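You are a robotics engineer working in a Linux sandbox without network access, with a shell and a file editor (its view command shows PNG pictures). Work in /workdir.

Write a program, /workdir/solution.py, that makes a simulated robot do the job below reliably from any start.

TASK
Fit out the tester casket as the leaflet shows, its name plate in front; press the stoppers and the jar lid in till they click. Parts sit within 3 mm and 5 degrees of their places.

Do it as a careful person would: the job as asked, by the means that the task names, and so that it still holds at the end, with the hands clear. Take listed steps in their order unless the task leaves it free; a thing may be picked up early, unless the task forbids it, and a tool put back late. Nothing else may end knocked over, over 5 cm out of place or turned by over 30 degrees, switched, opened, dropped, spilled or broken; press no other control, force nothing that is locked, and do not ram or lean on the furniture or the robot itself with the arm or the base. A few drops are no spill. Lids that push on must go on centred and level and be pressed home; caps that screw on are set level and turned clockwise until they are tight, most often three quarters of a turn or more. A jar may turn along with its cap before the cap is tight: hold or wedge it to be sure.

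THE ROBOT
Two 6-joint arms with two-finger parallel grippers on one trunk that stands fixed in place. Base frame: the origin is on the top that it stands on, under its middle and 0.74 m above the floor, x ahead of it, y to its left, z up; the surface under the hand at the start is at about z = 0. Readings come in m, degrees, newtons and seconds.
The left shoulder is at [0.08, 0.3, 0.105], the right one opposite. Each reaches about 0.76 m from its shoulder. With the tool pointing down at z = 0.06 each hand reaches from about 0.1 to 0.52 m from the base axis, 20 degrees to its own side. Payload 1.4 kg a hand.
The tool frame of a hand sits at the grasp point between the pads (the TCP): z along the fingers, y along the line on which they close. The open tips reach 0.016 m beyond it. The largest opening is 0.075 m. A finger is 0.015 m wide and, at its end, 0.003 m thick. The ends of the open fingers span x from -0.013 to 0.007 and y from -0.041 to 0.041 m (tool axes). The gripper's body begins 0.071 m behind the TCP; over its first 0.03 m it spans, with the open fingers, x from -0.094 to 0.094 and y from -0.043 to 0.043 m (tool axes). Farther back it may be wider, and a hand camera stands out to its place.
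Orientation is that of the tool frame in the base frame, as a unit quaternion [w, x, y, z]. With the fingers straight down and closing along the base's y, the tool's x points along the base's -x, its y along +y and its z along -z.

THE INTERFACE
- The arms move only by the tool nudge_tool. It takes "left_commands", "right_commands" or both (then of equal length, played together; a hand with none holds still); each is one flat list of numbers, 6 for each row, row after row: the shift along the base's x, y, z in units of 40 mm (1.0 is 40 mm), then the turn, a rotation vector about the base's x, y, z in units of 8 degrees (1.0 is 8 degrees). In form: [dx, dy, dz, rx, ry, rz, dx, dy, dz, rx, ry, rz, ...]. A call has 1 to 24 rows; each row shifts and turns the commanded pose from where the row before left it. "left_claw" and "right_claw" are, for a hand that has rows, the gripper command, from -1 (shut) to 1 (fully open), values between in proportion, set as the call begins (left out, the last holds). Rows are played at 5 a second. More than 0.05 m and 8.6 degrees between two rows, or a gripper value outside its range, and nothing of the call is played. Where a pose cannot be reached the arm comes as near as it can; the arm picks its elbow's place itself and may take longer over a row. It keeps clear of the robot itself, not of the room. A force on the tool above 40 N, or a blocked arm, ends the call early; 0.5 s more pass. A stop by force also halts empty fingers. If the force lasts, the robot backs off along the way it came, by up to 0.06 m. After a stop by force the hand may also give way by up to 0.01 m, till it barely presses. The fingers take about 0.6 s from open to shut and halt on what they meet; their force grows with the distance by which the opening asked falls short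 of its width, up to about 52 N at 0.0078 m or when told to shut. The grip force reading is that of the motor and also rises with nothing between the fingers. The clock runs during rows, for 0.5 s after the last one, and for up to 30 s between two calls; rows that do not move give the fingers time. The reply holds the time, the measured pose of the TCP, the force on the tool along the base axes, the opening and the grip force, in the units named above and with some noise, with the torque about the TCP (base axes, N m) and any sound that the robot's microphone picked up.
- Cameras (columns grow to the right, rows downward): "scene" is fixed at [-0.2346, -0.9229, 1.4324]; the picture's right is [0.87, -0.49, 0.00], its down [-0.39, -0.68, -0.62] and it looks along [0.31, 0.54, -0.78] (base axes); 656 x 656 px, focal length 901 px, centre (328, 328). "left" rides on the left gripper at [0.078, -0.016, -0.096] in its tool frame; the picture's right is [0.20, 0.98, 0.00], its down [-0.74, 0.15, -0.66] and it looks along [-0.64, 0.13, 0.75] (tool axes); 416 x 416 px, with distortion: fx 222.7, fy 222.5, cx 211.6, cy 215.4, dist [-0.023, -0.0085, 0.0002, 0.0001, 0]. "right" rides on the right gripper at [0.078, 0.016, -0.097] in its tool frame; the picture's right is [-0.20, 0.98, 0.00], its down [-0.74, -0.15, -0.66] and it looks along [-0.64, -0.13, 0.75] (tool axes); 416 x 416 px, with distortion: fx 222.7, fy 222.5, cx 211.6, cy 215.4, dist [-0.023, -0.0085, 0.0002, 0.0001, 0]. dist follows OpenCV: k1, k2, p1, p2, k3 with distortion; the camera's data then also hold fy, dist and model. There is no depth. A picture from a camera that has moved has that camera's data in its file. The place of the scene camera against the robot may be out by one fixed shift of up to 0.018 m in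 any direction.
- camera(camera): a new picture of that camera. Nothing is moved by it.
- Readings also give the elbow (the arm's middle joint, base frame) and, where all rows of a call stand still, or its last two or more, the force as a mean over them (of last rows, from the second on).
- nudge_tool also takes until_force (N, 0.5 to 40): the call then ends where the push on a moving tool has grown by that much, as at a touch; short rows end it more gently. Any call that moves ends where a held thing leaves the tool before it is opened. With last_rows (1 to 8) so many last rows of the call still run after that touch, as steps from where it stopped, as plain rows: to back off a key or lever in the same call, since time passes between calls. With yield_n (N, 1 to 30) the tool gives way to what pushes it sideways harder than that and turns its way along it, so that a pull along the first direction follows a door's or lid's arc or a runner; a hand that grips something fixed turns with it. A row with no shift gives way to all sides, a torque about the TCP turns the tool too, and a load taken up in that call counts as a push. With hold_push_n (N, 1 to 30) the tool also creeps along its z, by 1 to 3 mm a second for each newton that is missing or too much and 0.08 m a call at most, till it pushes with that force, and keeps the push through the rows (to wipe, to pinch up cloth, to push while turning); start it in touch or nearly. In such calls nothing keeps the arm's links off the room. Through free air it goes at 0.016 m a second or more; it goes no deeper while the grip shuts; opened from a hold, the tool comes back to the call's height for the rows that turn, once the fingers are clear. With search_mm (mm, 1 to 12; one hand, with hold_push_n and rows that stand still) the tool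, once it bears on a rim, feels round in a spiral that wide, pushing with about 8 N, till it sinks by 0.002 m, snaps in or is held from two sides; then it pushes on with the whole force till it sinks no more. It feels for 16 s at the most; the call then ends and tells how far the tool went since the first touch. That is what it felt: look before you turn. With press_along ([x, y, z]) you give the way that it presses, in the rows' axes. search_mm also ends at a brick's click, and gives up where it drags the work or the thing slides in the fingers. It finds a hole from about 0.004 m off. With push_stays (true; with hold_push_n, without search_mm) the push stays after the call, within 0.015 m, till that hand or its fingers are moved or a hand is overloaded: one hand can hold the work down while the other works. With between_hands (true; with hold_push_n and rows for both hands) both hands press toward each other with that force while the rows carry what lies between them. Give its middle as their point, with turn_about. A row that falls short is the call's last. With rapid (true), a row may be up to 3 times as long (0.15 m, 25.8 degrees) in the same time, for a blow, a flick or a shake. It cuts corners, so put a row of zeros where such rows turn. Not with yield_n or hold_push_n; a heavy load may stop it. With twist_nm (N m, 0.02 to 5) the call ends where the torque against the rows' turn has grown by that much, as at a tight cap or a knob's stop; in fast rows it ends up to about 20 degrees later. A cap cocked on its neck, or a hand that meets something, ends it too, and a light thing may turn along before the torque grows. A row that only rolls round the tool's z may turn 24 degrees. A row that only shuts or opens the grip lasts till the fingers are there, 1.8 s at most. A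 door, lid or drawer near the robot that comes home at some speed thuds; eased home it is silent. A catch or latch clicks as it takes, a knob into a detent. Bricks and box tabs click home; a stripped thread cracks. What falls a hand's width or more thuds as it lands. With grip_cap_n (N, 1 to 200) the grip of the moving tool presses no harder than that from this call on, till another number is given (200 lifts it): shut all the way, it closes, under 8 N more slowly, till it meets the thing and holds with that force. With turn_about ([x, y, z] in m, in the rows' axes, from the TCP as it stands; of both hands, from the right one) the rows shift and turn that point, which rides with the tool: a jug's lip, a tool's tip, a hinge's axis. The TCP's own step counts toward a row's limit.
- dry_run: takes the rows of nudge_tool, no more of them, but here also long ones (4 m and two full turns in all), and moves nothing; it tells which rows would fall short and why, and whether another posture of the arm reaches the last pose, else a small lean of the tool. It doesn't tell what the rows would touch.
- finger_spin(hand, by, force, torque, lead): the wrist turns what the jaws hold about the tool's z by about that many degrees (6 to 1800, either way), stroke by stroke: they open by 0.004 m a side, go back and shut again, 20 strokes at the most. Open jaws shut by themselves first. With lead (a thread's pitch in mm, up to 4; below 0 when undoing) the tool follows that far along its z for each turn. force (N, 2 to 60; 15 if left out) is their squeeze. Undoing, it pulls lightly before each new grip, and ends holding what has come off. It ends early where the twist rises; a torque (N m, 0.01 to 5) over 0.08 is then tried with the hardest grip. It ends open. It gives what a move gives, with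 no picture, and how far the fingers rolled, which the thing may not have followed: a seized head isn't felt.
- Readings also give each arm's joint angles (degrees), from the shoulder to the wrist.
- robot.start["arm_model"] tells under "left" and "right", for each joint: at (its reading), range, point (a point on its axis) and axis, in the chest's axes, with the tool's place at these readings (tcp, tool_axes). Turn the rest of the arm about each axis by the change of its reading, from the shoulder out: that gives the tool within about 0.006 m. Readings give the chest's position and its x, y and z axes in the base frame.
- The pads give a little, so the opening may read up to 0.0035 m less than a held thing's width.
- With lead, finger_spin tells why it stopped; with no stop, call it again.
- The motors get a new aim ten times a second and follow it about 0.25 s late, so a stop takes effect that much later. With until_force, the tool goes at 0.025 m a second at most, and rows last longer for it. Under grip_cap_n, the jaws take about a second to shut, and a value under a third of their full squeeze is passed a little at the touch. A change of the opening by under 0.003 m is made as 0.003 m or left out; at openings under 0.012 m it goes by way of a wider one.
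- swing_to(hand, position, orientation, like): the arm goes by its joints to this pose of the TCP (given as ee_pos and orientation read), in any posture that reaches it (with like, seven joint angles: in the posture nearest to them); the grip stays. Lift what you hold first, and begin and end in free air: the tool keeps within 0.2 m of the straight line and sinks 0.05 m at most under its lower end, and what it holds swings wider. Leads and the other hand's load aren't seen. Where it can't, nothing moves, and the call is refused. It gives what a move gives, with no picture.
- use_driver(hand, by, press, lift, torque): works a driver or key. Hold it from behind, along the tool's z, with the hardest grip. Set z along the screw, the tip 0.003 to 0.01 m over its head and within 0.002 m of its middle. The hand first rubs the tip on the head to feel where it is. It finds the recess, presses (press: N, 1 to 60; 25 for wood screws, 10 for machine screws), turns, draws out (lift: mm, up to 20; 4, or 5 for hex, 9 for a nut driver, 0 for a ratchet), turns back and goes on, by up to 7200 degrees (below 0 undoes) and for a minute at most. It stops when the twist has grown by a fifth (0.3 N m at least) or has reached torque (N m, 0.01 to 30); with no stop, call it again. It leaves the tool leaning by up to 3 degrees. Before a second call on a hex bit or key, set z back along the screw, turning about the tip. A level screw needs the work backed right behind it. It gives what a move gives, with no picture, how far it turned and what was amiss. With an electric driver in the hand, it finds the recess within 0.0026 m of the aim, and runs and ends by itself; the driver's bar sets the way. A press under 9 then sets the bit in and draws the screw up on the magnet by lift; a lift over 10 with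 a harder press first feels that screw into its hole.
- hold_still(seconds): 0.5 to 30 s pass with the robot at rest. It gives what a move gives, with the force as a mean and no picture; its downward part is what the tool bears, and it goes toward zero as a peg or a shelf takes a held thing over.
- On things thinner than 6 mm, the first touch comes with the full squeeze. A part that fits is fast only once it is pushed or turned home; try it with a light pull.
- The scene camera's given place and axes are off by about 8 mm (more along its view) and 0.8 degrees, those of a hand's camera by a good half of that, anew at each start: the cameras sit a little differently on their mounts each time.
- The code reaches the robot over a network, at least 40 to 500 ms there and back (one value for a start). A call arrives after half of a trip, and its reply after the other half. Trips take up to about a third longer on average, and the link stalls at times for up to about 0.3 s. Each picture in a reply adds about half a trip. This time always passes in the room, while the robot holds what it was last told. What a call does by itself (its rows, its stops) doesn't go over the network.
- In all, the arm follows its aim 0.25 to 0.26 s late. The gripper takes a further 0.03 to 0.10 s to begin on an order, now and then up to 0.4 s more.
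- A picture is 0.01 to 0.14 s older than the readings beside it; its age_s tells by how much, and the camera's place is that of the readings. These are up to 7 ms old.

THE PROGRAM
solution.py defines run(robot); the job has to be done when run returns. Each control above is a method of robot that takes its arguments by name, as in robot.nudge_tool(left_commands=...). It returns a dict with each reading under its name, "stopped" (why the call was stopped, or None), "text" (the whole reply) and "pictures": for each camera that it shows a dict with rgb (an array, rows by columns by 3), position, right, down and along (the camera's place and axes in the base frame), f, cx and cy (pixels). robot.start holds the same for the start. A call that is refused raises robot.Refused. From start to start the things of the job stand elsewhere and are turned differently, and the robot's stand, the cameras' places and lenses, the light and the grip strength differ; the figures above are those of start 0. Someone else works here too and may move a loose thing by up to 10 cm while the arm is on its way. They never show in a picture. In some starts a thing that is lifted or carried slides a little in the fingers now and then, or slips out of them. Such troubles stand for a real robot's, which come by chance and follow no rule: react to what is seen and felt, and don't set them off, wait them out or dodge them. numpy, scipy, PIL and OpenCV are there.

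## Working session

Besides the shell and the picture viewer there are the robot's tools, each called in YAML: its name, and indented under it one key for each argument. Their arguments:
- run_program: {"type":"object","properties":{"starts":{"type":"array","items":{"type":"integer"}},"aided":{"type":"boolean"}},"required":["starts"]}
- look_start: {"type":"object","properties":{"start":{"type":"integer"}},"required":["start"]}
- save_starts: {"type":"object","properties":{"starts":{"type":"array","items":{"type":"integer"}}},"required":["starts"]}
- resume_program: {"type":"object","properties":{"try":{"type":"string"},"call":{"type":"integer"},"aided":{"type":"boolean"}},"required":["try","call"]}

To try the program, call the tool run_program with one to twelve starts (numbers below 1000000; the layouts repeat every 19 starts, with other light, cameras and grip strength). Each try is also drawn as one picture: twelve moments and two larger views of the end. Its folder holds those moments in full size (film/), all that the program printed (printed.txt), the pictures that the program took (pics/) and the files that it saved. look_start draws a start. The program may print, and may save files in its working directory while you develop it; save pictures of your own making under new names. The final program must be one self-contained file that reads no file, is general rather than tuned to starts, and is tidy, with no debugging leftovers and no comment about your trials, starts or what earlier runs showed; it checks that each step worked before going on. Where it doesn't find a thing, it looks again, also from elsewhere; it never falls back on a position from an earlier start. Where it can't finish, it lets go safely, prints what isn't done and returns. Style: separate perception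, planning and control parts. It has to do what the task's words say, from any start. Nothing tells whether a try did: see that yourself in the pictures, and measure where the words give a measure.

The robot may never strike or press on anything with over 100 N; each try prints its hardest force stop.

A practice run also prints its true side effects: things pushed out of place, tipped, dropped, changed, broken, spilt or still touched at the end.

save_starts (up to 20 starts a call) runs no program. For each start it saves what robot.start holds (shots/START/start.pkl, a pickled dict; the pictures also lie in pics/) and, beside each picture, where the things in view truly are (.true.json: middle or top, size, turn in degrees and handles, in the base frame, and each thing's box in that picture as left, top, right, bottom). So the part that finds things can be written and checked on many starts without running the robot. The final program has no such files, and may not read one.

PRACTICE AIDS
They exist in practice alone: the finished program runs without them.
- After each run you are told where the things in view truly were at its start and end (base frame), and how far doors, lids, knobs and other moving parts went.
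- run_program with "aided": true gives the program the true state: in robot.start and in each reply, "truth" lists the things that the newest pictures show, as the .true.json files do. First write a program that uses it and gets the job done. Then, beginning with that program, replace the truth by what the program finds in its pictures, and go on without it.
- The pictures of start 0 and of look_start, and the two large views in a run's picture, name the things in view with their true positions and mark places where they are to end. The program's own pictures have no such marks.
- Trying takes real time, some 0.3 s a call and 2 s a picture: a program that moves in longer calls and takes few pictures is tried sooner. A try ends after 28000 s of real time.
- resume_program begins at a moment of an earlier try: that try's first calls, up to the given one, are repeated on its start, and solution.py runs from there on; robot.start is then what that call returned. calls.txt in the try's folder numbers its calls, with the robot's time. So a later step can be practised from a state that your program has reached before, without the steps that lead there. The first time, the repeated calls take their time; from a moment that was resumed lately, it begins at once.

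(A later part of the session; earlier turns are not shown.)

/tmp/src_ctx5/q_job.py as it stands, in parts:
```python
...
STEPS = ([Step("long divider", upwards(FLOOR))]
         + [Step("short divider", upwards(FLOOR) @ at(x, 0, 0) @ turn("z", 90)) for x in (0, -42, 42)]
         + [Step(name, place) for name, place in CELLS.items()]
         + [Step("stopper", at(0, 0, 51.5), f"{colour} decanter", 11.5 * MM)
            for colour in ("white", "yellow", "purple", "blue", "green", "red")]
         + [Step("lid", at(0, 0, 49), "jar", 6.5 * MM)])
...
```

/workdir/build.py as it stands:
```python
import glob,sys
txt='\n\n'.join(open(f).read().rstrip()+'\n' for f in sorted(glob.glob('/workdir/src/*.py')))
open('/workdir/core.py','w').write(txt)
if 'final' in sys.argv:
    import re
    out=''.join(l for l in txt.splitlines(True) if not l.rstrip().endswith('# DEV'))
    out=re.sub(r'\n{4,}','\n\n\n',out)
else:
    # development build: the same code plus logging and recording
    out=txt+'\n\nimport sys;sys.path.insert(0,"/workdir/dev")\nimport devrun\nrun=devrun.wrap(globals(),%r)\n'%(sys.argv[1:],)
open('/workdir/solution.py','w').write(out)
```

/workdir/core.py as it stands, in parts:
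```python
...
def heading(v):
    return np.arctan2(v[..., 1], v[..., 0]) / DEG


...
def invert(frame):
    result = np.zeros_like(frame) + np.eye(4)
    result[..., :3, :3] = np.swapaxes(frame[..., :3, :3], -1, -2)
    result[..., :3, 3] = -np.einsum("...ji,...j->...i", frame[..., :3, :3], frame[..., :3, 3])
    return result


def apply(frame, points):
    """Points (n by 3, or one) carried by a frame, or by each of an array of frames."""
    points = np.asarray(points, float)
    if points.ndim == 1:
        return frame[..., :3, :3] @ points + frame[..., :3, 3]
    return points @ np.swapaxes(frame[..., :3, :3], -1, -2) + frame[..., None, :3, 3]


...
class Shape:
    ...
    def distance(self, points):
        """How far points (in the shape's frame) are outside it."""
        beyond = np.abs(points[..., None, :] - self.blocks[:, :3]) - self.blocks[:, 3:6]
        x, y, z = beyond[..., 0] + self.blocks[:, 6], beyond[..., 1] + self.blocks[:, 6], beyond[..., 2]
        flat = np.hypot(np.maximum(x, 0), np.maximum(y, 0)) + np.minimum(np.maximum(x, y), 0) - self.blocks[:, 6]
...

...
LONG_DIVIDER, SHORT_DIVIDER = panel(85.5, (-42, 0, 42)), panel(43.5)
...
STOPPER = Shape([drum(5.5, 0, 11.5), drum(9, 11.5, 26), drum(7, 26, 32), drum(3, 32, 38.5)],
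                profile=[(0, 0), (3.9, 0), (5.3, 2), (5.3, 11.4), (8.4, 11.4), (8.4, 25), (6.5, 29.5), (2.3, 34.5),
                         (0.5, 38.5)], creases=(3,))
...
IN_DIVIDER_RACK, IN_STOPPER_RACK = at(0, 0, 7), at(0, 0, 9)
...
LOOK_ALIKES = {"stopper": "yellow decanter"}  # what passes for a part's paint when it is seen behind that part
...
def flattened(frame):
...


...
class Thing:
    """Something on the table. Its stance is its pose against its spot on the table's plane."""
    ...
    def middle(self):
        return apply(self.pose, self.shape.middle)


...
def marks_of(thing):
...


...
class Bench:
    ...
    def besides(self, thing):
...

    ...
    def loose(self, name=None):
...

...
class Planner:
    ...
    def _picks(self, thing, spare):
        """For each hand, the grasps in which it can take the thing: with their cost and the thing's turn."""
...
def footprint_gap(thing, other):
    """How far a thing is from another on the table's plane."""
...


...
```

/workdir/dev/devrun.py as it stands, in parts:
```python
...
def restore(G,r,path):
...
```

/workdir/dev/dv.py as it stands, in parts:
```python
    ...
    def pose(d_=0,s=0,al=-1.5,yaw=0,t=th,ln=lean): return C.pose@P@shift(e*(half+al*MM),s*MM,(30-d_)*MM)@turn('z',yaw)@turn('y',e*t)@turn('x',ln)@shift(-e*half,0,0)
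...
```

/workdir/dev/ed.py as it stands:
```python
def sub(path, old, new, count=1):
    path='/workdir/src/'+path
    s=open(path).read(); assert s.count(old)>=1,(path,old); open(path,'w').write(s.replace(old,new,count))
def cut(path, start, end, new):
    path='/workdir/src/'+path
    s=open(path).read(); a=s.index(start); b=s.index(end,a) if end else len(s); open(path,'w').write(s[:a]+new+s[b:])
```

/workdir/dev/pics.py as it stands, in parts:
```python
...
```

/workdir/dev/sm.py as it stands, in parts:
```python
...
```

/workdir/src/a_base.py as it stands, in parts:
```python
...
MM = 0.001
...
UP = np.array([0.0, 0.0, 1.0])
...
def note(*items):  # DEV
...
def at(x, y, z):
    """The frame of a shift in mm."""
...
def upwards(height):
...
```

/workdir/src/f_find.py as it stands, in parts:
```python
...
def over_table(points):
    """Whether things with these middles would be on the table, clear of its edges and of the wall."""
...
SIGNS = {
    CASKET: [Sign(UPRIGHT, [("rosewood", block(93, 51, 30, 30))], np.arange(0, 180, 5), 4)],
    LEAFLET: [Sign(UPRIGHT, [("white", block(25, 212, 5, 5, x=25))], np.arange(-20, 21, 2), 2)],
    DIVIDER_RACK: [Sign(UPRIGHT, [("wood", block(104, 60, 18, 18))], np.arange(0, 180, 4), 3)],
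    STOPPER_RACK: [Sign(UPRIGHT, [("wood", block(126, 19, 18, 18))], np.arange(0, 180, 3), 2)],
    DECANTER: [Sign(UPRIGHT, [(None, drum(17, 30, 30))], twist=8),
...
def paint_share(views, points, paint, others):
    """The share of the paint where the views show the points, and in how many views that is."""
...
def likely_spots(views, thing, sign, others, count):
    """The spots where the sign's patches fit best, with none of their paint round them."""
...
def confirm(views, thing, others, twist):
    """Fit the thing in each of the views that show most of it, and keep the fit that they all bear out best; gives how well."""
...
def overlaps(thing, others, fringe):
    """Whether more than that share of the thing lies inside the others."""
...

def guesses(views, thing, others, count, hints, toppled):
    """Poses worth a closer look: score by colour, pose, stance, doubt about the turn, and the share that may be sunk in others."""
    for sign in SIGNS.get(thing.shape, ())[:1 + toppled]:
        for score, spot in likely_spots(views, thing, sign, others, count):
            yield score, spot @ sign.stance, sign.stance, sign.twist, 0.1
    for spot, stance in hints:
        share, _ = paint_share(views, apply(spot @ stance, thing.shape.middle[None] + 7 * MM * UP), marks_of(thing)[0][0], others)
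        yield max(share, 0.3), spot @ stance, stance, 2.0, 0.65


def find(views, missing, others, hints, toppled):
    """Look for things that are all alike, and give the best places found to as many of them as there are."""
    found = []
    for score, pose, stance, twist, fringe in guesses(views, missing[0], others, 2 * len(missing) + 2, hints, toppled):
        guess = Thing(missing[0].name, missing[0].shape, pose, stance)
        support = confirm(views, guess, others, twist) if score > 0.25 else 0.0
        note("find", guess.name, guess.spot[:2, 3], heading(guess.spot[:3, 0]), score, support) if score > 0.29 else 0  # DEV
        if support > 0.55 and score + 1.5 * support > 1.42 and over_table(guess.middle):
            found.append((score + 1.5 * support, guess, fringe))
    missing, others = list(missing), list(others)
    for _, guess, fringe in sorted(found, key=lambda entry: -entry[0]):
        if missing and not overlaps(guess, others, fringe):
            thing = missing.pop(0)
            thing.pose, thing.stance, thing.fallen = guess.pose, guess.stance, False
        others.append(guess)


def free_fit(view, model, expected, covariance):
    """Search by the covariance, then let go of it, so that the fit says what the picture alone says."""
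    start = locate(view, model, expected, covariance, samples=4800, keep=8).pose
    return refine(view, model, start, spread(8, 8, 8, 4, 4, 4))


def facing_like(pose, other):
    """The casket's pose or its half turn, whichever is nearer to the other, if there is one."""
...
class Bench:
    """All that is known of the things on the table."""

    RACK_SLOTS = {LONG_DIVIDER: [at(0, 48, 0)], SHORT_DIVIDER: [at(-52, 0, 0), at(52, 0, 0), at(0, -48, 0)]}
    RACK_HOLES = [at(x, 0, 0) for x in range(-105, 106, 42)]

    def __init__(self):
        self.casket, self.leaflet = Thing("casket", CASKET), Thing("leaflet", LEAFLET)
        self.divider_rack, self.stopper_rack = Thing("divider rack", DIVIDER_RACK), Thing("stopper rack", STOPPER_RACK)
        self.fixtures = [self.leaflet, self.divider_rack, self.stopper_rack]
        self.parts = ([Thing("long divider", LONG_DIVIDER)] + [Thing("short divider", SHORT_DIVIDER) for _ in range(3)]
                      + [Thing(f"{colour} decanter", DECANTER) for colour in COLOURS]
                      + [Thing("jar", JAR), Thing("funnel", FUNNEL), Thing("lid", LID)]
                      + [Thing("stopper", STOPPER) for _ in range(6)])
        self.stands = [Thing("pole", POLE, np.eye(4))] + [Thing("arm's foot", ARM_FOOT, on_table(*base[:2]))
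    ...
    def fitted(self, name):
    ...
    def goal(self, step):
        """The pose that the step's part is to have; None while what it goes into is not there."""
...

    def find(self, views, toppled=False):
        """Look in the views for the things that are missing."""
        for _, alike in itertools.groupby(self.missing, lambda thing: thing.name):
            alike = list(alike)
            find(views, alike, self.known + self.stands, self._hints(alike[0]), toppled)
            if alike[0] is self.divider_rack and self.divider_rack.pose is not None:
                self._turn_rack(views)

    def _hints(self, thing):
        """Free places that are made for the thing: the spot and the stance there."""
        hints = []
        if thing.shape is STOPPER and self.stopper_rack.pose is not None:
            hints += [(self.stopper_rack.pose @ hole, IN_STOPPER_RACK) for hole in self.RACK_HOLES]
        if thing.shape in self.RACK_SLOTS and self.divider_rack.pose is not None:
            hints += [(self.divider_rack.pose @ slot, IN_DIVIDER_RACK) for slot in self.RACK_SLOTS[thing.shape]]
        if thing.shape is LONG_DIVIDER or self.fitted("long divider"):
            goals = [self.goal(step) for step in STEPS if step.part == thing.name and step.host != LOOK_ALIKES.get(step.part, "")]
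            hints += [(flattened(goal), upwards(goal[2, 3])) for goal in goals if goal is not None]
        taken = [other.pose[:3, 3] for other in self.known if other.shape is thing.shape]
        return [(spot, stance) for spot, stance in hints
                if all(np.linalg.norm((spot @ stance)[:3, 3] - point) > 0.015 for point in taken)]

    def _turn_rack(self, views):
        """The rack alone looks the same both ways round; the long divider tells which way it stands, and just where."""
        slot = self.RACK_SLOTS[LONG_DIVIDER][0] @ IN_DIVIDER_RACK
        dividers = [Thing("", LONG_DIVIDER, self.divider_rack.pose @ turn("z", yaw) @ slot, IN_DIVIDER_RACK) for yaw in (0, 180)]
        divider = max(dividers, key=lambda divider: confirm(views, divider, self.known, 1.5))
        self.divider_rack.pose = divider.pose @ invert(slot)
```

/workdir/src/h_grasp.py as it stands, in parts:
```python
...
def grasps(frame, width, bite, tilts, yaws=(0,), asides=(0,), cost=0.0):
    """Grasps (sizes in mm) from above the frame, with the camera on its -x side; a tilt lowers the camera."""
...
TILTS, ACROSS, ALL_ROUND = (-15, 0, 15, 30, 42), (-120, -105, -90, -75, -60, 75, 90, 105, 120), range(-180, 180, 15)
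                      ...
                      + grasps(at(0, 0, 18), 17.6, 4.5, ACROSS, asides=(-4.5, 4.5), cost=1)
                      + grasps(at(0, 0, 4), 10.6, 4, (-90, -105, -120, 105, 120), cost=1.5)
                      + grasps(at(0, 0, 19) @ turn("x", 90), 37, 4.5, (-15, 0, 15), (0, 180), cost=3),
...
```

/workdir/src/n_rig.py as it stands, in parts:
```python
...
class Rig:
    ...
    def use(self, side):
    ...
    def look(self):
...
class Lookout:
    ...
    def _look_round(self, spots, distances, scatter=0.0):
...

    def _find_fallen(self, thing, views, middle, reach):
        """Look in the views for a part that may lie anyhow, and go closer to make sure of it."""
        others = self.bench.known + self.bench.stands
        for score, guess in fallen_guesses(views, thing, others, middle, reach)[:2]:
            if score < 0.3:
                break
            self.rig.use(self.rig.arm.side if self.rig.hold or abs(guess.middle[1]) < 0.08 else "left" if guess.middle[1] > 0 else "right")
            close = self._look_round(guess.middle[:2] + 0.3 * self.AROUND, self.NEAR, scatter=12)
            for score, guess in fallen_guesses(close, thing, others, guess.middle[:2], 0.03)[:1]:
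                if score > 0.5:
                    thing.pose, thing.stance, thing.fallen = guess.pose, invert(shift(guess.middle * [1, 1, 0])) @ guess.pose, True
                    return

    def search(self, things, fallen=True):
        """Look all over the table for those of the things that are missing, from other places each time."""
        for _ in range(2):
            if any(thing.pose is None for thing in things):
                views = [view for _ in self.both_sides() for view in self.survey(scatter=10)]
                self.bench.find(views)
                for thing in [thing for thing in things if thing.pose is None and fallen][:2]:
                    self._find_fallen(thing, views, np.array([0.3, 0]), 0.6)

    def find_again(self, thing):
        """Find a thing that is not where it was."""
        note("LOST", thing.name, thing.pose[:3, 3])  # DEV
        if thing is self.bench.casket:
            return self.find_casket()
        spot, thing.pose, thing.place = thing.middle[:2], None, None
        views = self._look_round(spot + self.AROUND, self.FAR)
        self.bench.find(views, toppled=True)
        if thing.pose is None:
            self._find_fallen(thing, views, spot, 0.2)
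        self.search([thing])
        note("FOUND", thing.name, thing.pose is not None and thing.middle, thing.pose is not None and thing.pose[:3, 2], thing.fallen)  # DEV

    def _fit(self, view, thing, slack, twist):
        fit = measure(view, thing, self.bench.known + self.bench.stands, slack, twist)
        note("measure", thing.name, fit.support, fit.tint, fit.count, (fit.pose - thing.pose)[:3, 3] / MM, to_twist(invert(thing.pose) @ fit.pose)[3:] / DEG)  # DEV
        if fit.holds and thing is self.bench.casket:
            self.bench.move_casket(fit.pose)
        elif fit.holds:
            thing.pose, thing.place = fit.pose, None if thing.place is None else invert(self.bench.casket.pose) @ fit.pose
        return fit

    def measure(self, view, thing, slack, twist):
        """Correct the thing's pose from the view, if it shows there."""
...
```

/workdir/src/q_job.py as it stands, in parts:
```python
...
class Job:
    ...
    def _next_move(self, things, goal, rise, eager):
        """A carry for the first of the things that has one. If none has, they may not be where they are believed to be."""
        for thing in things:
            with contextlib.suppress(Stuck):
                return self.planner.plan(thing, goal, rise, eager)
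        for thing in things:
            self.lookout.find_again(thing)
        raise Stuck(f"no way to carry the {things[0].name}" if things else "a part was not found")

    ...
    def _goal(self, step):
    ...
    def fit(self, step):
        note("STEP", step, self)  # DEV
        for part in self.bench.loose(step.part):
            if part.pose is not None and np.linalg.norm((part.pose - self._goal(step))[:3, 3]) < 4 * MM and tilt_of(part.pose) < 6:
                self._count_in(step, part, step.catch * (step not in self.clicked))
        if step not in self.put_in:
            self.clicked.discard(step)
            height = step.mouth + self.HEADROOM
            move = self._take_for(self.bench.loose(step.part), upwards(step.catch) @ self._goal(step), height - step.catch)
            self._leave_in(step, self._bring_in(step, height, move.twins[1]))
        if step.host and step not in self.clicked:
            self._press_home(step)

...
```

```bash
cd /workdir; export OMP_NUM_THREADS=1 OPENBLAS_NUM_THREADS=1; cat > /tmp/t3.py <<'E'
import sys,glob,time,importlib.util;sys.path[:0]=['/workdir','/workdir/dev']
import numpy as np,devrun
np.set_printoptions(precision=3,suppress=True,linewidth=200)
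sp=importlib.util.spec_from_file_location('core',sys.argv[1]);C=importlib.util.module_from_spec(sp);sys.modules['core']=C;sp.loader.exec_module(C)
class R: pass
for run,n in (('032_start158',1104),('028_start139',None),('025_start101',None)):
    n=n or int([l for l in open(f'/workdir/runs/{run}/log.txt') if 'STEP stopper of the white' in l][0].split()[0])
    try: job,_=devrun.restore(vars(C),R(),f'{run}/state%04d.pkl'%n)
    except Exception as e: print(e);continue
    b=job.bench;th=min(b.loose('stopper'),key=lambda t:np.linalg.norm(t.middle[:2]-[.239,-.257]))
    print(run,th.middle,th.pose[:3,2],'rack',b.stopper_rack.pose[:2,3],C.heading(b.stopper_rack.pose[:3,0]),'in rack frame',C.apply(C.invert(b.stopper_rack.pose),th.middle),C.invert(b.stopper_rack.pose)[:3,:3]@th.pose[:3,2])
    print([(t.name,round(C.footprint_gap(th,t)*1000)) for t in b.besides(th)+b.stands if C.footprint_gap(th,t)<.06])
    for spare in job.planner.SPARES:
        for side,f in job.planner._picks(th,spare).items(): print(spare,side,[(round(g.tilt),round(g.width*1000),g.aside,round(c,1)) for g,c,_ in f])
E
python3 /tmp/t3.py core.py; python3 /tmp/t3.py /tmp/core_old.py; python3 dev/pics.py 032_start158 1087 1097 1 3 416
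```

```text
032_start158 [ 0.238 -0.258  0.009] [-0.282 -0.959  0.   ] rack [ 0.263 -0.345] 88.3177338464202 in rack frame [0.087 0.027 0.009] [-0.967  0.254  0.   ]
[('stopper rack', -3)]
028_start139 [ 0.237 -0.258  0.009] [-0.316 -0.949  0.   ] rack [ 0.266 -0.347] 88.01040257861233 in rack frame [0.088 0.032 0.009] [-0.959  0.282  0.   ]
[('stopper rack', 2), ('stopper', 48)]
0.007 right [(75, 18, 0.0045000000000000005, np.float64(3.8)), (60, 18, 0.0045000000000000005, np.float64(3.8)), (75, 18, -0.0045000000000000005, np.float64(3.8))]
025_start101 [ 0.239 -0.257  0.009] [-0.293 -0.956  0.   ] rack [ 0.267 -0.346] 87.68641762274159 in rack frame [0.088 0.032 0.009] [-0.967  0.254  0.   ]
[('stopper rack', 2), ('stopper', 47)]
0.007 right [(75, 18, 0.0045000000000000005, np.float64(3.8)), (60, 18, 0.0045000000000000005, np.float64(3.9)), (75, 18, -0.0045000000000000005, np.float64(3.9))]
032_start158 [ 0.238 -0.258  0.009] [-0.282 -0.959  0.   ] rack [ 0.263 -0.345] 88.3177338464202 in rack frame [0.087 0.027 0.009] [-0.967  0.254  0.   ]
[('stopper rack', -3)]
028_start139 [ 0.237 -0.258  0.009] [-0.316 -0.949  0.   ] rack [ 0.266 -0.347] 88.01040257861233 in rack frame [0.088 0.032 0.009] [-0.959  0.282  0.   ]
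[('stopper rack', 2), ('stopper', 48)]
0.007 right [(75, 18, 0.0045000000000000005, np.float64(3.8)), (60, 18, 0.0045000000000000005, np.float64(3.8)), (75, 18, -0.0045000000000000005, np.float64(3.8))]
025_start101 [ 0.239 -0.257  0.009] [-0.293 -0.956  0.   ] rack [ 0.267 -0.346] 87.68641762274159 in rack frame [0.088 0.032 0.009] [-0.967  0.254  0.   ]
[('stopper rack', 2), ('stopper', 47)]
0.007 right [(75, 18, 0.0045000000000000005, np.float64(3.8)), (60, 18, 0.0045000000000000005, np.float64(3.9)), (75, 18, -0.0045000000000000005, np.float64(3.9))]
```

View /workdir/v/a.png

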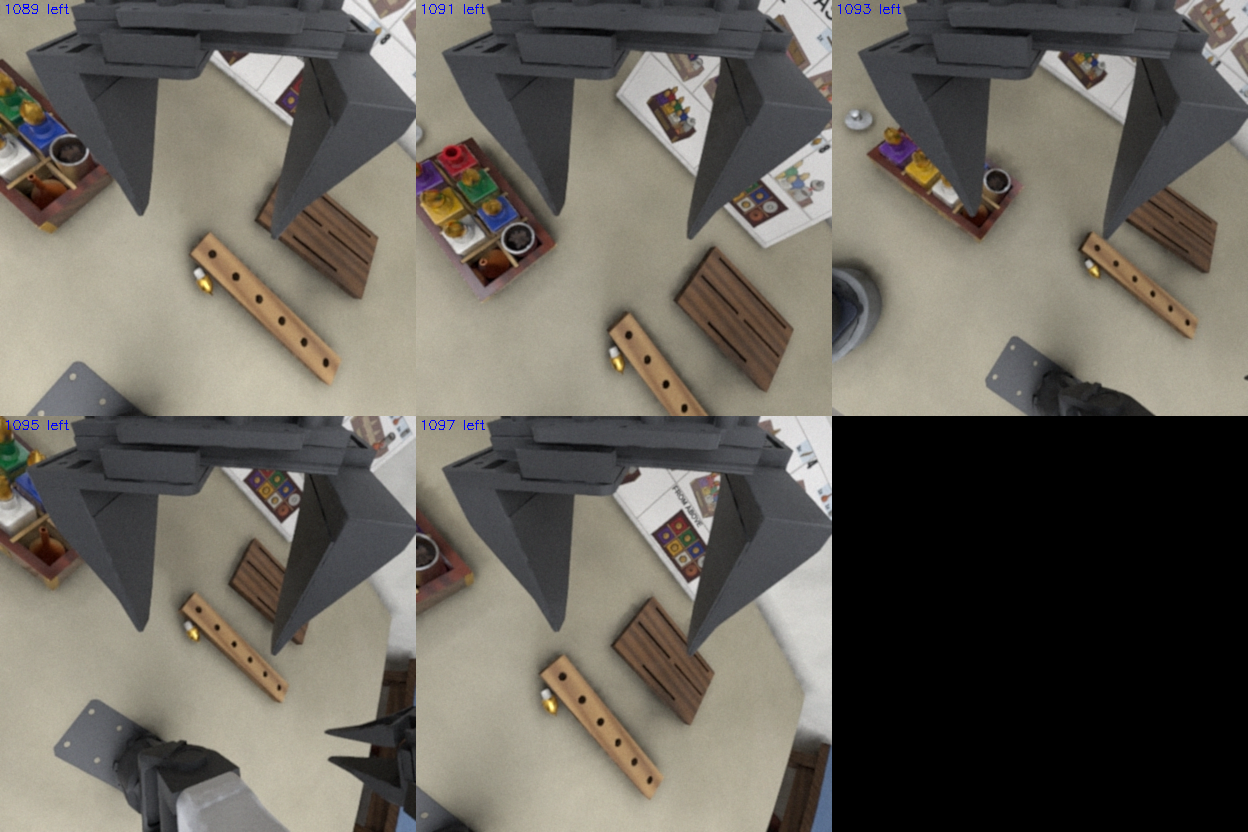

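```bash
cd /workdir; export OMP_NUM_THREADS=1 OPENBLAS_NUM_THREADS=1; awk '$1>=365 && $1<=456' runs/032_start158/log.txt | grep "find \|measure" | cut -c1-150; grep "find stopper rack\|find leaflet" runs/032_start158/log.txt runs/028_start139/log.txt; python3 dev/pics.py 032_start158 365 384 1 4 330; python3 dev/sm.py 032 | cut -c1-250
```

```text
365 measure casket 0.89 0.50 209 [-0.278 0.071 -0.268] [-0.045 0.105 0.120] |T [0.215 0.008 0.021] -90 0
365 measure funnel 0.88 0.94 76 [0.7 1.2 0.2] [-0.139 -0.430 0.001] |T [0.194 -0.053 0.038] -53 0
369 measure jar 0.71 0.97 133 [-0.392 -0.559 -0.128] [-0.0 -0.0 -3.8] |T [0.487 0.199 0.028] 86 0
373 measure jar 0.00 0.03 205 [0.038 0.008 0.141] [0.003 0.008 -0.000] |T [0.513 0.244 0.028] 82 0
384 find jar [0.515 0.243] 0.00 0.94 0.00
384 find jar [0.551 0.603] 0.00 0.60 0.00
384 find jar [0.422 0.603] 0.00 0.51 0.00
384 find jar [0.590 0.603] 0.00 0.49 0.00
384 find jar [0.236 -0.055] -89.63 0.30 0.00
442 find jar [0.515 0.244] 0.00 0.96 0.64
442 find jar [0.233 0.576] 0.00 0.47 0.00
442 find jar [0.203 0.579] 0.00 0.34 0.00
442 find jar [0.234 -0.047] -89.63 1.00 0.66
444 measure jar 0.48 0.95 133 [2.4 -6.0 -0.1] [-0.011 0.021 0.001] |T [0.513 0.244 0.028] 82 0
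455 find jar [0.517 0.245] -0.00 0.77 0.72
455 find jar [0.155 -0.057] 0.00 0.34 0.00
455 find jar [0.236 -0.048] -89.63 1.00 0.48
runs/032_start158/log.txt:72 find leaflet [0.553 -0.126] 5.28 0.45 1.00
runs/032_start158/log.txt:72 find leaflet [0.547 -0.062] 5.26 0.36 0.89
runs/032_start158/log.txt:72 find stopper rack [0.263 -0.345] 88.32 0.85 0.80
runs/028_start139/log.txt:74 find leaflet [0.551 -0.126] 5.41 0.43 1.00
runs/028_start139/log.txt:74 find leaflet [0.545 -0.065] 5.37 0.35 0.91
runs/028_start139/log.txt:74 find stopper rack [0.266 -0.347] 88.01 0.85 0.83
032_start153 steps 21 snap 7 early 0 enter 18 stops 7 slot 28 t 1835 cpu 133) | 388 LOST white decanter [0.236 0.279 0.000]; 1030 LOST lid [0.400 0.064 0.000]
032_start158 steps 38 snap 5 early 0 enter 14 stops 7 slot 28 t 3106 cpu 332) | 373 LOST jar [0.488 0.199 -0.000]; 444 LOST jar [0.234 -0.047 0.010]; 1086 LOST stopper [0.241 -0.238 0.009]; 1097 no way to carry the stopper; 1104 LOST stopper [0.244 -
032_start159 steps 21 snap 7 early 0 enter 15 stops 8 slot 30 t 2092 cpu 125) | 
032_start160 steps 21 snap 7 early 0 enter 18 stops 7 slot 29 t 1853 cpu 127) | 339 the funnel did not go in
032_start161 steps 21 snap 7 early 0 enter 15 stops 7 slot 28 t 2162 cpu 127) | 591 LOST stopper [0.269 -0.432 0.009]
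032_start162 steps 21 snap 7 early 0 enter 18 stops 5 slot 30 t 1845 cpu 115) | 425 LOST yellow decanter [0.332 0.146 0.000]
032_start163 steps 22 snap 7 early 0 enter 15 stops 6 slot 29 t 1973 cpu 129) | 117 the casket did not come to stand right
032_start164 steps 21 snap 7 early 0 enter 15 stops 10 slot 29 t 2055 cpu 135) | 
032_start165 steps 21 snap 7 early 0 enter 22 stops 8 slot 30 t 2206 cpu 134) | 1113 the lid did not go in
032_start166 steps 22 snap 7 early 0 enter 21 stops 6 slot 38 t 2109 cpu 127) | 111 the left arm was stopped (stopped in row 5 (left hand): the held t; 114 LOST casket [0.243 0.063 0.037]
```

View /workdir/v/a.png

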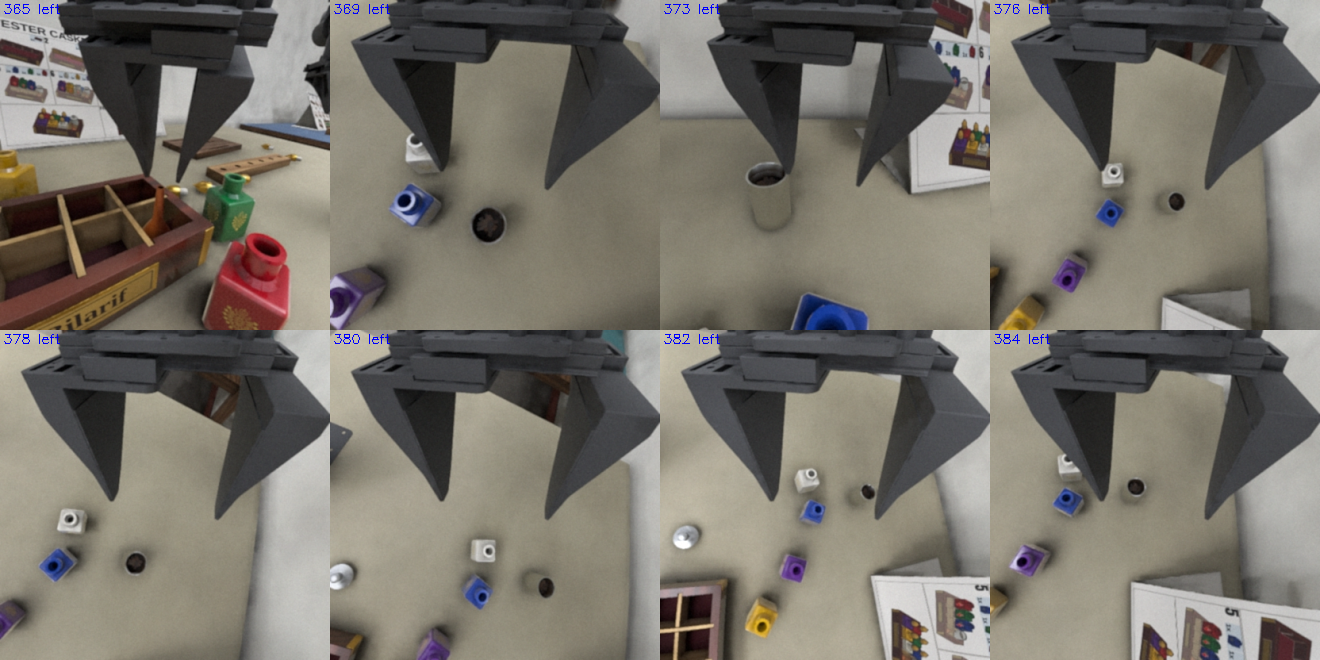

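```bash
cd /workdir; export OMP_NUM_THREADS=1 OPENBLAS_NUM_THREADS=1; cat > /tmp/e2.py <<'E'
import sys;sys.path.insert(0,'/workdir/dev')
from ed import sub,cut
cut('f_find.py','def guesses(views','def free_fit(','''def guesses(views, thing, others, count, hints, toppled):
    """Poses worth a fit: score by colour, pose, stance, doubt about the turn, and how far the fit may stray."""
    for sign in SIGNS.get(thing.shape, ())[:1 + toppled]:
        for score, spot in likely_spots(views, thing, sign, others, count):
            yield score, spot @ sign.stance, sign.stance, sign.twist, np.inf
    for spot, stance, stray in hints:
        share, _ = paint_share(views, apply(spot @ stance, thing.shape.middle[None] + 7 * MM * UP), marks_of(thing)[0][0], others)
        yield max(share, 0.3), spot @ stance, stance, 2.0, stray


def find(views, missing, others, hints, toppled):
    """Look for things that are all alike, and give the best places found to as many of them as there are.

    While some stay missing, it gives leads: spots that have their colour but were not borne out, each after its score.
    """
    found, leads = [], []
    for score, pose, stance, twist, stray in guesses(views, missing[0], others, 2 * len(missing) + 2, hints, toppled):
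        guess = Thing(missing[0].name, missing[0].shape, pose, stance)
        support = confirm(views, guess, others, twist) if score > 0.25 else 0.0
        note("find", guess.name, guess.spot[:2, 3], heading(guess.spot[:3, 0]), score, support) if score > 0.29 else 0  # DEV
        if support > 0.55 and score + 1.5 * support > 1.42 and over_table(guess.middle) and distance(guess.pose, pose) < stray:
            found.append((score + 1.5 * support, guess, 0.1 if np.isinf(stray) else 0.65))
        elif score > 0.6 and np.isinf(stray):
            leads.append((score, *pose[:2, 3]))
    missing, others = list(missing), list(others)
    for _, guess, fringe in sorted(found, key=lambda entry: -entry[0]):
        if missing and not overlaps(guess, others, fringe):
            thing = missing.pop(0)
            thing.pose, thing.stance, thing.fallen = guess.pose, guess.stance, False
        others.append(guess)
    return leads if missing else []


''')
cut('f_find.py','    def find(self, views, toppled=False):','    def _turn_rack','''    def find(self, views, toppled=False):
        """Look in the views for the things that are missing; gives the spots that are most worth a closer look."""
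        leads = []
        for _, alike in itertools.groupby(self.missing, lambda thing: thing.name):
            alike = list(alike)
            leads += find(views, alike, self.known + self.stands, self._hints(alike[0]), toppled)
            if alike[0] is self.divider_rack and self.divider_rack.pose is not None:
                self._turn_rack(views)
        return [np.array(spot) for _, *spot in sorted(leads, reverse=True)[:2]]

    def _hints(self, thing):
        """Free places that are made for the thing: the spot, the stance there, and how far off it may be."""
        hints = []
        if thing.shape is STOPPER and self.stopper_rack.pose is not None:
            hints += [(self.stopper_rack.pose @ hole, IN_STOPPER_RACK, 25 * MM) for hole in self.RACK_HOLES]
        if thing.shape in self.RACK_SLOTS and self.divider_rack.pose is not None:
            hints += [(self.divider_rack.pose @ slot, IN_DIVIDER_RACK, 25 * MM) for slot in self.RACK_SLOTS[thing.shape]]
        if thing.shape is LONG_DIVIDER or self.fitted("long divider"):
            goals = [self.goal(step) for step in STEPS if step.part == thing.name and step.host != LOOK_ALIKES.get(step.part, "")]
            hints += [(flattened(goal), upwards(goal[2, 3]), self.IN_PLACE) for goal in goals if goal is not None]
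        taken = [other.pose for other in self.known if other.shape is thing.shape]
        return [hint for hint in hints if all(distance(hint[0] @ hint[1], pose) > 15 * MM for pose in taken)]

''')
sub('f_find.py','''    RACK_HOLES = [at(x, 0, 0) for x in range(-105, 106, 42)]
''','''    RACK_HOLES = [at(x, 0, 0) for x in range(-105, 106, 42)]
    IN_PLACE = 5 * MM  # a part that is found this near its place in the casket is in it
''')
sub('q_job.py','np.linalg.norm((part.pose - self._goal(step))[:3, 3]) < 4 * MM and','distance(part.pose, self._goal(step)) < Bench.IN_PLACE and')
sub('q_job.py','''        """A carry for the first of the things that has one. If none has, they may not be where they are believed to be."""''','''        """A carry for the first of the things that has one. If none has, things may not be where they are believed to be."""''')
sub('q_job.py','''        for thing in things:
            self.lookout.find_again(thing)
''','''        for thing in things:
            self.lookout.review(thing)
''')
sub('n_rig.py','''    def _find_fallen(self''','''    def _look_near(self, spot, count, scatter):
        """Close views round a spot, by the hand on its side if the working one is free."""
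        if abs(spot[1]) > 0.08 and not self.rig.hold:
            self.rig.use("left" if spot[1] > 0 else "right")
        return self._look_round(spot + 0.3 * self.AROUND[:count], self.NEAR, scatter)

    def _find(self, views, toppled=False):
        """Look in the views for what is missing, and go closer where its colour gives a lead."""
        for spot in self.bench.find(views, toppled):
            if self.bench.missing:
                self.bench.find(self._look_near(spot, 3, scatter=6), toppled)

    def _find_fallen(self''')
sub('n_rig.py','''            self.rig.use(self.rig.arm.side if self.rig.hold or abs(guess.middle[1]) < 0.08 else "left" if guess.middle[1] > 0 else "right")
            close = self._look_round(guess.middle[:2] + 0.3 * self.AROUND, self.NEAR, scatter=12)
''','''            close = self._look_near(guess.middle[:2], 5, scatter=12)
''')
sub('n_rig.py','''                self.bench.find(views)
''','''                self._find(views)
''')
sub('n_rig.py','''        self.bench.find(views, toppled=True)
''','''        self._find(views, toppled=True)
''')
sub('n_rig.py','''    def _fit(self, view''','''    def review(self, thing):
        """Find a thing anew, and measure it and its neighbours on the table from close by."""
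        self.find_again(thing)
        for view in self._look_near(thing.middle[:2], 2, scatter=6) if thing.pose is not None else ():
            for other in self.bench.known:
                if other.place is None and footprint_gap(thing, other) < 0.04:
                    self.measure(view, other, 4, 2)

    def _fit(self, view''')
sub('h_grasp.py','''                      + grasps(at(0, 0, 4), 10.6''','''                      + grasps(at(0, 0, 18), 17.6, 4.5, ACROSS, asides=(-7.5, 7.5), cost=3)
                      + grasps(at(0, 0, 4), 10.6''')
E
python3 /tmp/e2.py; cat src/a_base.py
```

```text
"""Fit out the tester casket as its leaflet shows, name plate towards the robot.

The file has four parts:
  geometry    frames, the arm's kinematics and the sizes of the parts
  perception  pictures, edge models, the calibration of the arms, finding the parts
  planning    clearances, grasps, places and paths
  control     moving the arms, and the steps of the job
Lengths are in metres and angles in degrees, but for twists, which hold radians.
"""
import contextlib
import copy
import itertools
from dataclasses import dataclass, field, replace

import cv2
import numpy as np
from scipy import ndimage
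from scipy.sparse.csgraph import dijkstra
from scipy.spatial.transform import Rotation

# ======================================================================================
# Geometry
# ======================================================================================

MM = 0.001
DEG = np.pi / 180
UP = np.array([0.0, 0.0, 1.0])
SIDES = {"left": 1, "right": -1}
ARM_BASES = {side: np.array([0.06, 0.3 * sign, 0.105]) for side, sign in SIDES.items()}


def note(*items):  # DEV
    pass  # DEV


def unit(v):
    return v / (np.linalg.norm(v, axis=-1, keepdims=True) + 1e-12)


def wrap(angle, period=360.0):
    return (angle + period / 2) % period - period / 2


def heading(v):
    return np.arctan2(v[..., 1], v[..., 0]) / DEG


def shift(*offset):
    """The frame of a pure shift, from three numbers or from an array of vectors."""
    offset = np.asarray(offset[0] if len(offset) == 1 else offset, float)
    frame = np.zeros(offset.shape[:-1] + (4, 4)) + np.eye(4)
    frame[..., :3, 3] = offset
    return frame


def at(x, y, z):
    """The frame of a shift in mm."""
    return shift(x * MM, y * MM, z * MM)


def upwards(height):
    return shift(0, 0, height)


def turn(axis, angle):
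    """The frame of a turn about 'x', 'y' or 'z'; the angle may be an array."""
    angle = np.asarray(angle, float) * DEG
    i, j = {"x": (1, 2), "y": (2, 0), "z": (0, 1)}[axis]
    frame = np.zeros(angle.shape + (4, 4)) + np.eye(4)
    frame[..., i, i] = frame[..., j, j] = np.cos(angle)
    frame[..., j, i] = np.sin(angle)
    frame[..., i, j] = -np.sin(angle)
    return frame


def on_table(x, y, yaw=0.0, z=0.0):
    return shift(x, y, z) @ turn("z", yaw)


def invert(frame):
    result = np.zeros_like(frame) + np.eye(4)
    result[..., :3, :3] = np.swapaxes(frame[..., :3, :3], -1, -2)
    result[..., :3, 3] = -np.einsum("...ji,...j->...i", frame[..., :3, :3], frame[..., :3, 3])
    return result


def apply(frame, points):
    """Points (n by 3, or one) carried by a frame, or by each of an array of frames."""
    points = np.asarray(points, float)
    if points.ndim == 1:
        return frame[..., :3, :3] @ points + frame[..., :3, 3]
    return points @ np.swapaxes(frame[..., :3, :3], -1, -2) + frame[..., None, :3, 3]


def from_twist(twist):
    twist = np.asarray(twist, float)
    frame = shift(twist[..., :3])
    frame[..., :3, :3] = Rotation.from_rotvec(twist[..., 3:]).as_matrix()
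    return frame


def to_twist(frame):
    return np.concatenate([frame[..., :3, 3], Rotation.from_matrix(frame[..., :3, :3]).as_rotvec()], -1)


def about(point, motion):
    """The motion with its turn centred on the point."""
    return shift(point) @ motion @ shift(-np.asarray(point))


def between(start, end, count):
    """Frames along the straight way from start (left out) to end."""
    step = to_twist(invert(start) @ end)
    return start @ from_twist(np.linspace(0, 1, count + 1)[1:, None] * step)


def tilt_of(frame):
    return np.arccos(np.clip(frame[..., 2, 2], -1, 1)) / DEG


def spread(x, y, z, rx, ry, rz):
    """The covariance of a twist from its standard deviations in mm and degrees."""
    return np.diag(np.array([x * MM, y * MM, z * MM, rx * DEG, ry * DEG, rz * DEG]) ** 2)


def carried(covariance, frame):
    """The covariance of a twist about this frame, for a twist about the frame that it is given in."""
    adjoint = np.kron(np.eye(2), frame[:3, :3])
    adjoint[:3, 3:] = np.cross(frame[:3, 3], frame[:3, :3].T).T
    return adjoint @ covariance @ adjoint.T


FINGERS_DOWN = turn("y", 180)


class Linkage:
    """Kinematics of one arm. Joints: swing, shoulder, elbow, pitch, side, roll."""

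    FOOT, UPPER, FORE, WRIST = 0.02, 0.264, np.hypot(0.245, 0.06), 0.074
    CRANK = np.arctan2(0.06, 0.245) / DEG
    HAND = np.array([0.044, 0.0, 0.1663])
    LOW = np.array([-148.0, -88.0, 2.0, -88.0, -88.0, -118.0])
    HIGH = np.array([148.0, 118.0, 175.0, 88.0, 88.0, 118.0])

    def __init__(self, base):
        self.base = np.asarray(base, float)

    def links(self, q):
        """The frames of the shoulder, the elbow, the wrist and the hand's root."""
        swing, shoulder, elbow, pitch, side, roll = np.moveaxis(np.asarray(q, float), -1, 0)
        upper = shift(self.base) @ turn("z", swing) @ shift(self.FOOT, 0, 0) @ turn("y", shoulder)
        fore = upper @ shift(0, 0, self.UPPER) @ turn("y", elbow - self.CRANK)
        wrist = fore @ shift(0, 0, self.FORE) @ turn("y", pitch + self.CRANK - 180)
        hand = wrist @ shift(0, 0, -self.WRIST) @ turn("x", side) @ turn("z", roll) @ FINGERS_DOWN
        return upper, fore, wrist, hand

    def forward(self, q):
        return self.links(q)[3] @ shift(self.HAND)

    def inverse(self, tool):
        """Joint angles for tool poses; a pose out of reach gives an elbow beyond its range."""
        root = apply(tool, -self.HAND) - self.base
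        swing = heading(root)
        rest = turn("z", -swing) @ tool @ FINGERS_DOWN
        pitch = np.arctan2(rest[..., 0, 2], rest[..., 2, 2])
        side = -np.arcsin(np.clip(rest[..., 1, 2], -1, 1))
        roll = np.arctan2(rest[..., 1, 0], rest[..., 1, 1])
        out = np.hypot(root[..., 0], root[..., 1]) - self.FOOT + self.WRIST * np.sin(pitch)
        up = root[..., 2] + self.WRIST * np.cos(pitch)
        cosine = (out**2 + up**2 - self.UPPER**2 - self.FORE**2) / (2 * self.UPPER * self.FORE)
        bend = np.arccos(np.clip(cosine, -1, 1))
        lean = np.arctan2(out, up) - np.arctan2(self.FORE * np.sin(bend), self.UPPER + self.FORE * np.cos(bend))
        elbow = bend / DEG + self.CRANK
        wrist = 180 + (pitch - lean) / DEG - elbow
        return np.stack([swing, lean / DEG, np.where(cosine < 1, elbow, -90), wrist, side / DEG, roll / DEG], -1)

    def margin(self, q):
        """Degrees left to the nearest joint end; a nearly straight elbow counts as one."""
        ends = np.minimum(q - self.LOW, self.HIGH - q).min(-1)
        return np.minimum(ends, q[..., 2] - self.CRANK - 12)

    def torques(self, q, force, point):
        """Joint torques from a force on the hand at a point (both in the base frame)."""
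        upper, fore, wrist, hand = self.links(q)
        axes = np.stack([upper[..., :3, 1] * 0 + UP, upper[..., :3, 1], fore[..., :3, 1], wrist[..., :3, 1],
                         wrist[..., :3, 0], -hand[..., :3, 2]], -2)
        pivots = np.stack([upper[..., :3, 3] * 0 + self.base] + [f[..., :3, 3] for f in (upper, fore, wrist, hand, hand)], -2)
        return (axes * np.cross(np.asarray(point)[..., None, :] - pivots, force)).sum(-1)

    def weight_torques(self, q):
        upper, fore, wrist, hand = self.links(q)
        torques = self.torques(q, -9.8 * UP, apply(hand, [0.015, 0, 0.04]))
        torques[..., :2] += self.torques(q, -13 * UP, fore[..., :3, 3])[..., :2]
        torques[..., :3] += self.torques(q, -9.8 * UP, wrist[..., :3, 3])[..., :3]
        return torques
```

```bash
cd /workdir; export OMP_NUM_THREADS=1 OPENBLAS_NUM_THREADS=1; python3 - <<'E'
import sys;sys.path.insert(0,'/workdir/dev')
from ed import sub
sub('a_base.py','def tilt_of(frame):','''def distance(frame, other):
    return np.linalg.norm(frame[:3, 3] - other[:3, 3])


def tilt_of(frame):''')
E
grep -n "distance\b" src/*.py | grep -v "\.distance(" | cut -c1-160; python3 build.py 032_start158/state1086.pkl; python3 /tmp/t3.py core.py
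```

```text
src/a_base.py:117:def distance(frame, other):
src/b_shapes.py:66:    def distance(self, points):
src/c_vision.py:75:        """For each direction, the distance of every pixel from an edge that runs that way, in eighths of a pixel."""
src/f_find.py:140:        if support > 0.55 and score + 1.5 * support > 1.42 and over_table(guess.middle) and distance(guess.pose, pose) < stray:
src/f_find.py:268:        return [hint for hint in hints if all(distance(hint[0] @ hint[1], pose) > 15 * MM for pose in taken)]
src/g_plan.py:89:        tools = np.vstack([shift(target) @ turns @ shift(-apply(mount, distance * unit(np.array([0, -0.38, 1]))))
src/g_plan.py:90:                           for distance in distances])
src/q_job.py:147:            if part.pose is not None and distance(part.pose, self._goal(step)) < Bench.IN_PLACE and tilt_of(part.pose) < 6:
032_start158 [ 0.238 -0.258  0.009] [-0.282 -0.959  0.   ] rack [ 0.263 -0.345] 88.3177338464202 in rack frame [0.087 0.027 0.009] [-0.967  0.254  0.   ]
[('stopper rack', -3)]
028_start139 [ 0.237 -0.258  0.009] [-0.316 -0.949  0.   ] rack [ 0.266 -0.347] 88.01040257861233 in rack frame [0.088 0.032 0.009] [-0.959  0.282  0.   ]
[('stopper rack', 2), ('stopper', 48)]
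0.007 right [(75, 18, 0.0045000000000000005, np.float64(3.8)), (60, 18, 0.0045000000000000005, np.float64(3.8)), (75, 18, -0.0045000000000000005, np.float64(3.8)), (90, 18, 0.0075, np.float64(5.2)), (75, 18, 0.0075, np.float64(4.7)), (60, 18, 0.0075, np.float64(4.7)), (75, 18, -0.0075, np.float64(4.3)), (90, 18, -0.0075, np.float64(4.6))]
025_start101 [ 0.239 -0.257  0.009] [-0.293 -0.956  0.   ] rack [ 0.267 -0.346] 87.68641762274159 in rack frame [0.088 0.032 0.009] [-0.967  0.254  0.   ]
[('stopper rack', 2), ('stopper', 47)]
0.007 right [(75, 18, 0.0045000000000000005, np.float64(3.8)), (60, 18, 0.0045000000000000005, np.float64(3.9)), (75, 18, -0.0045000000000000005, np.float64(3.9)), (90, 18, 0.0075, np.float64(5.2)), (75, 18, 0.0075, np.float64(4.7)), (60, 18, 0.0075, np.float64(4.7)), (75, 18, -0.0075, np.float64(4.4)), (90, 18, -0.0075, np.float64(4.6))]
```

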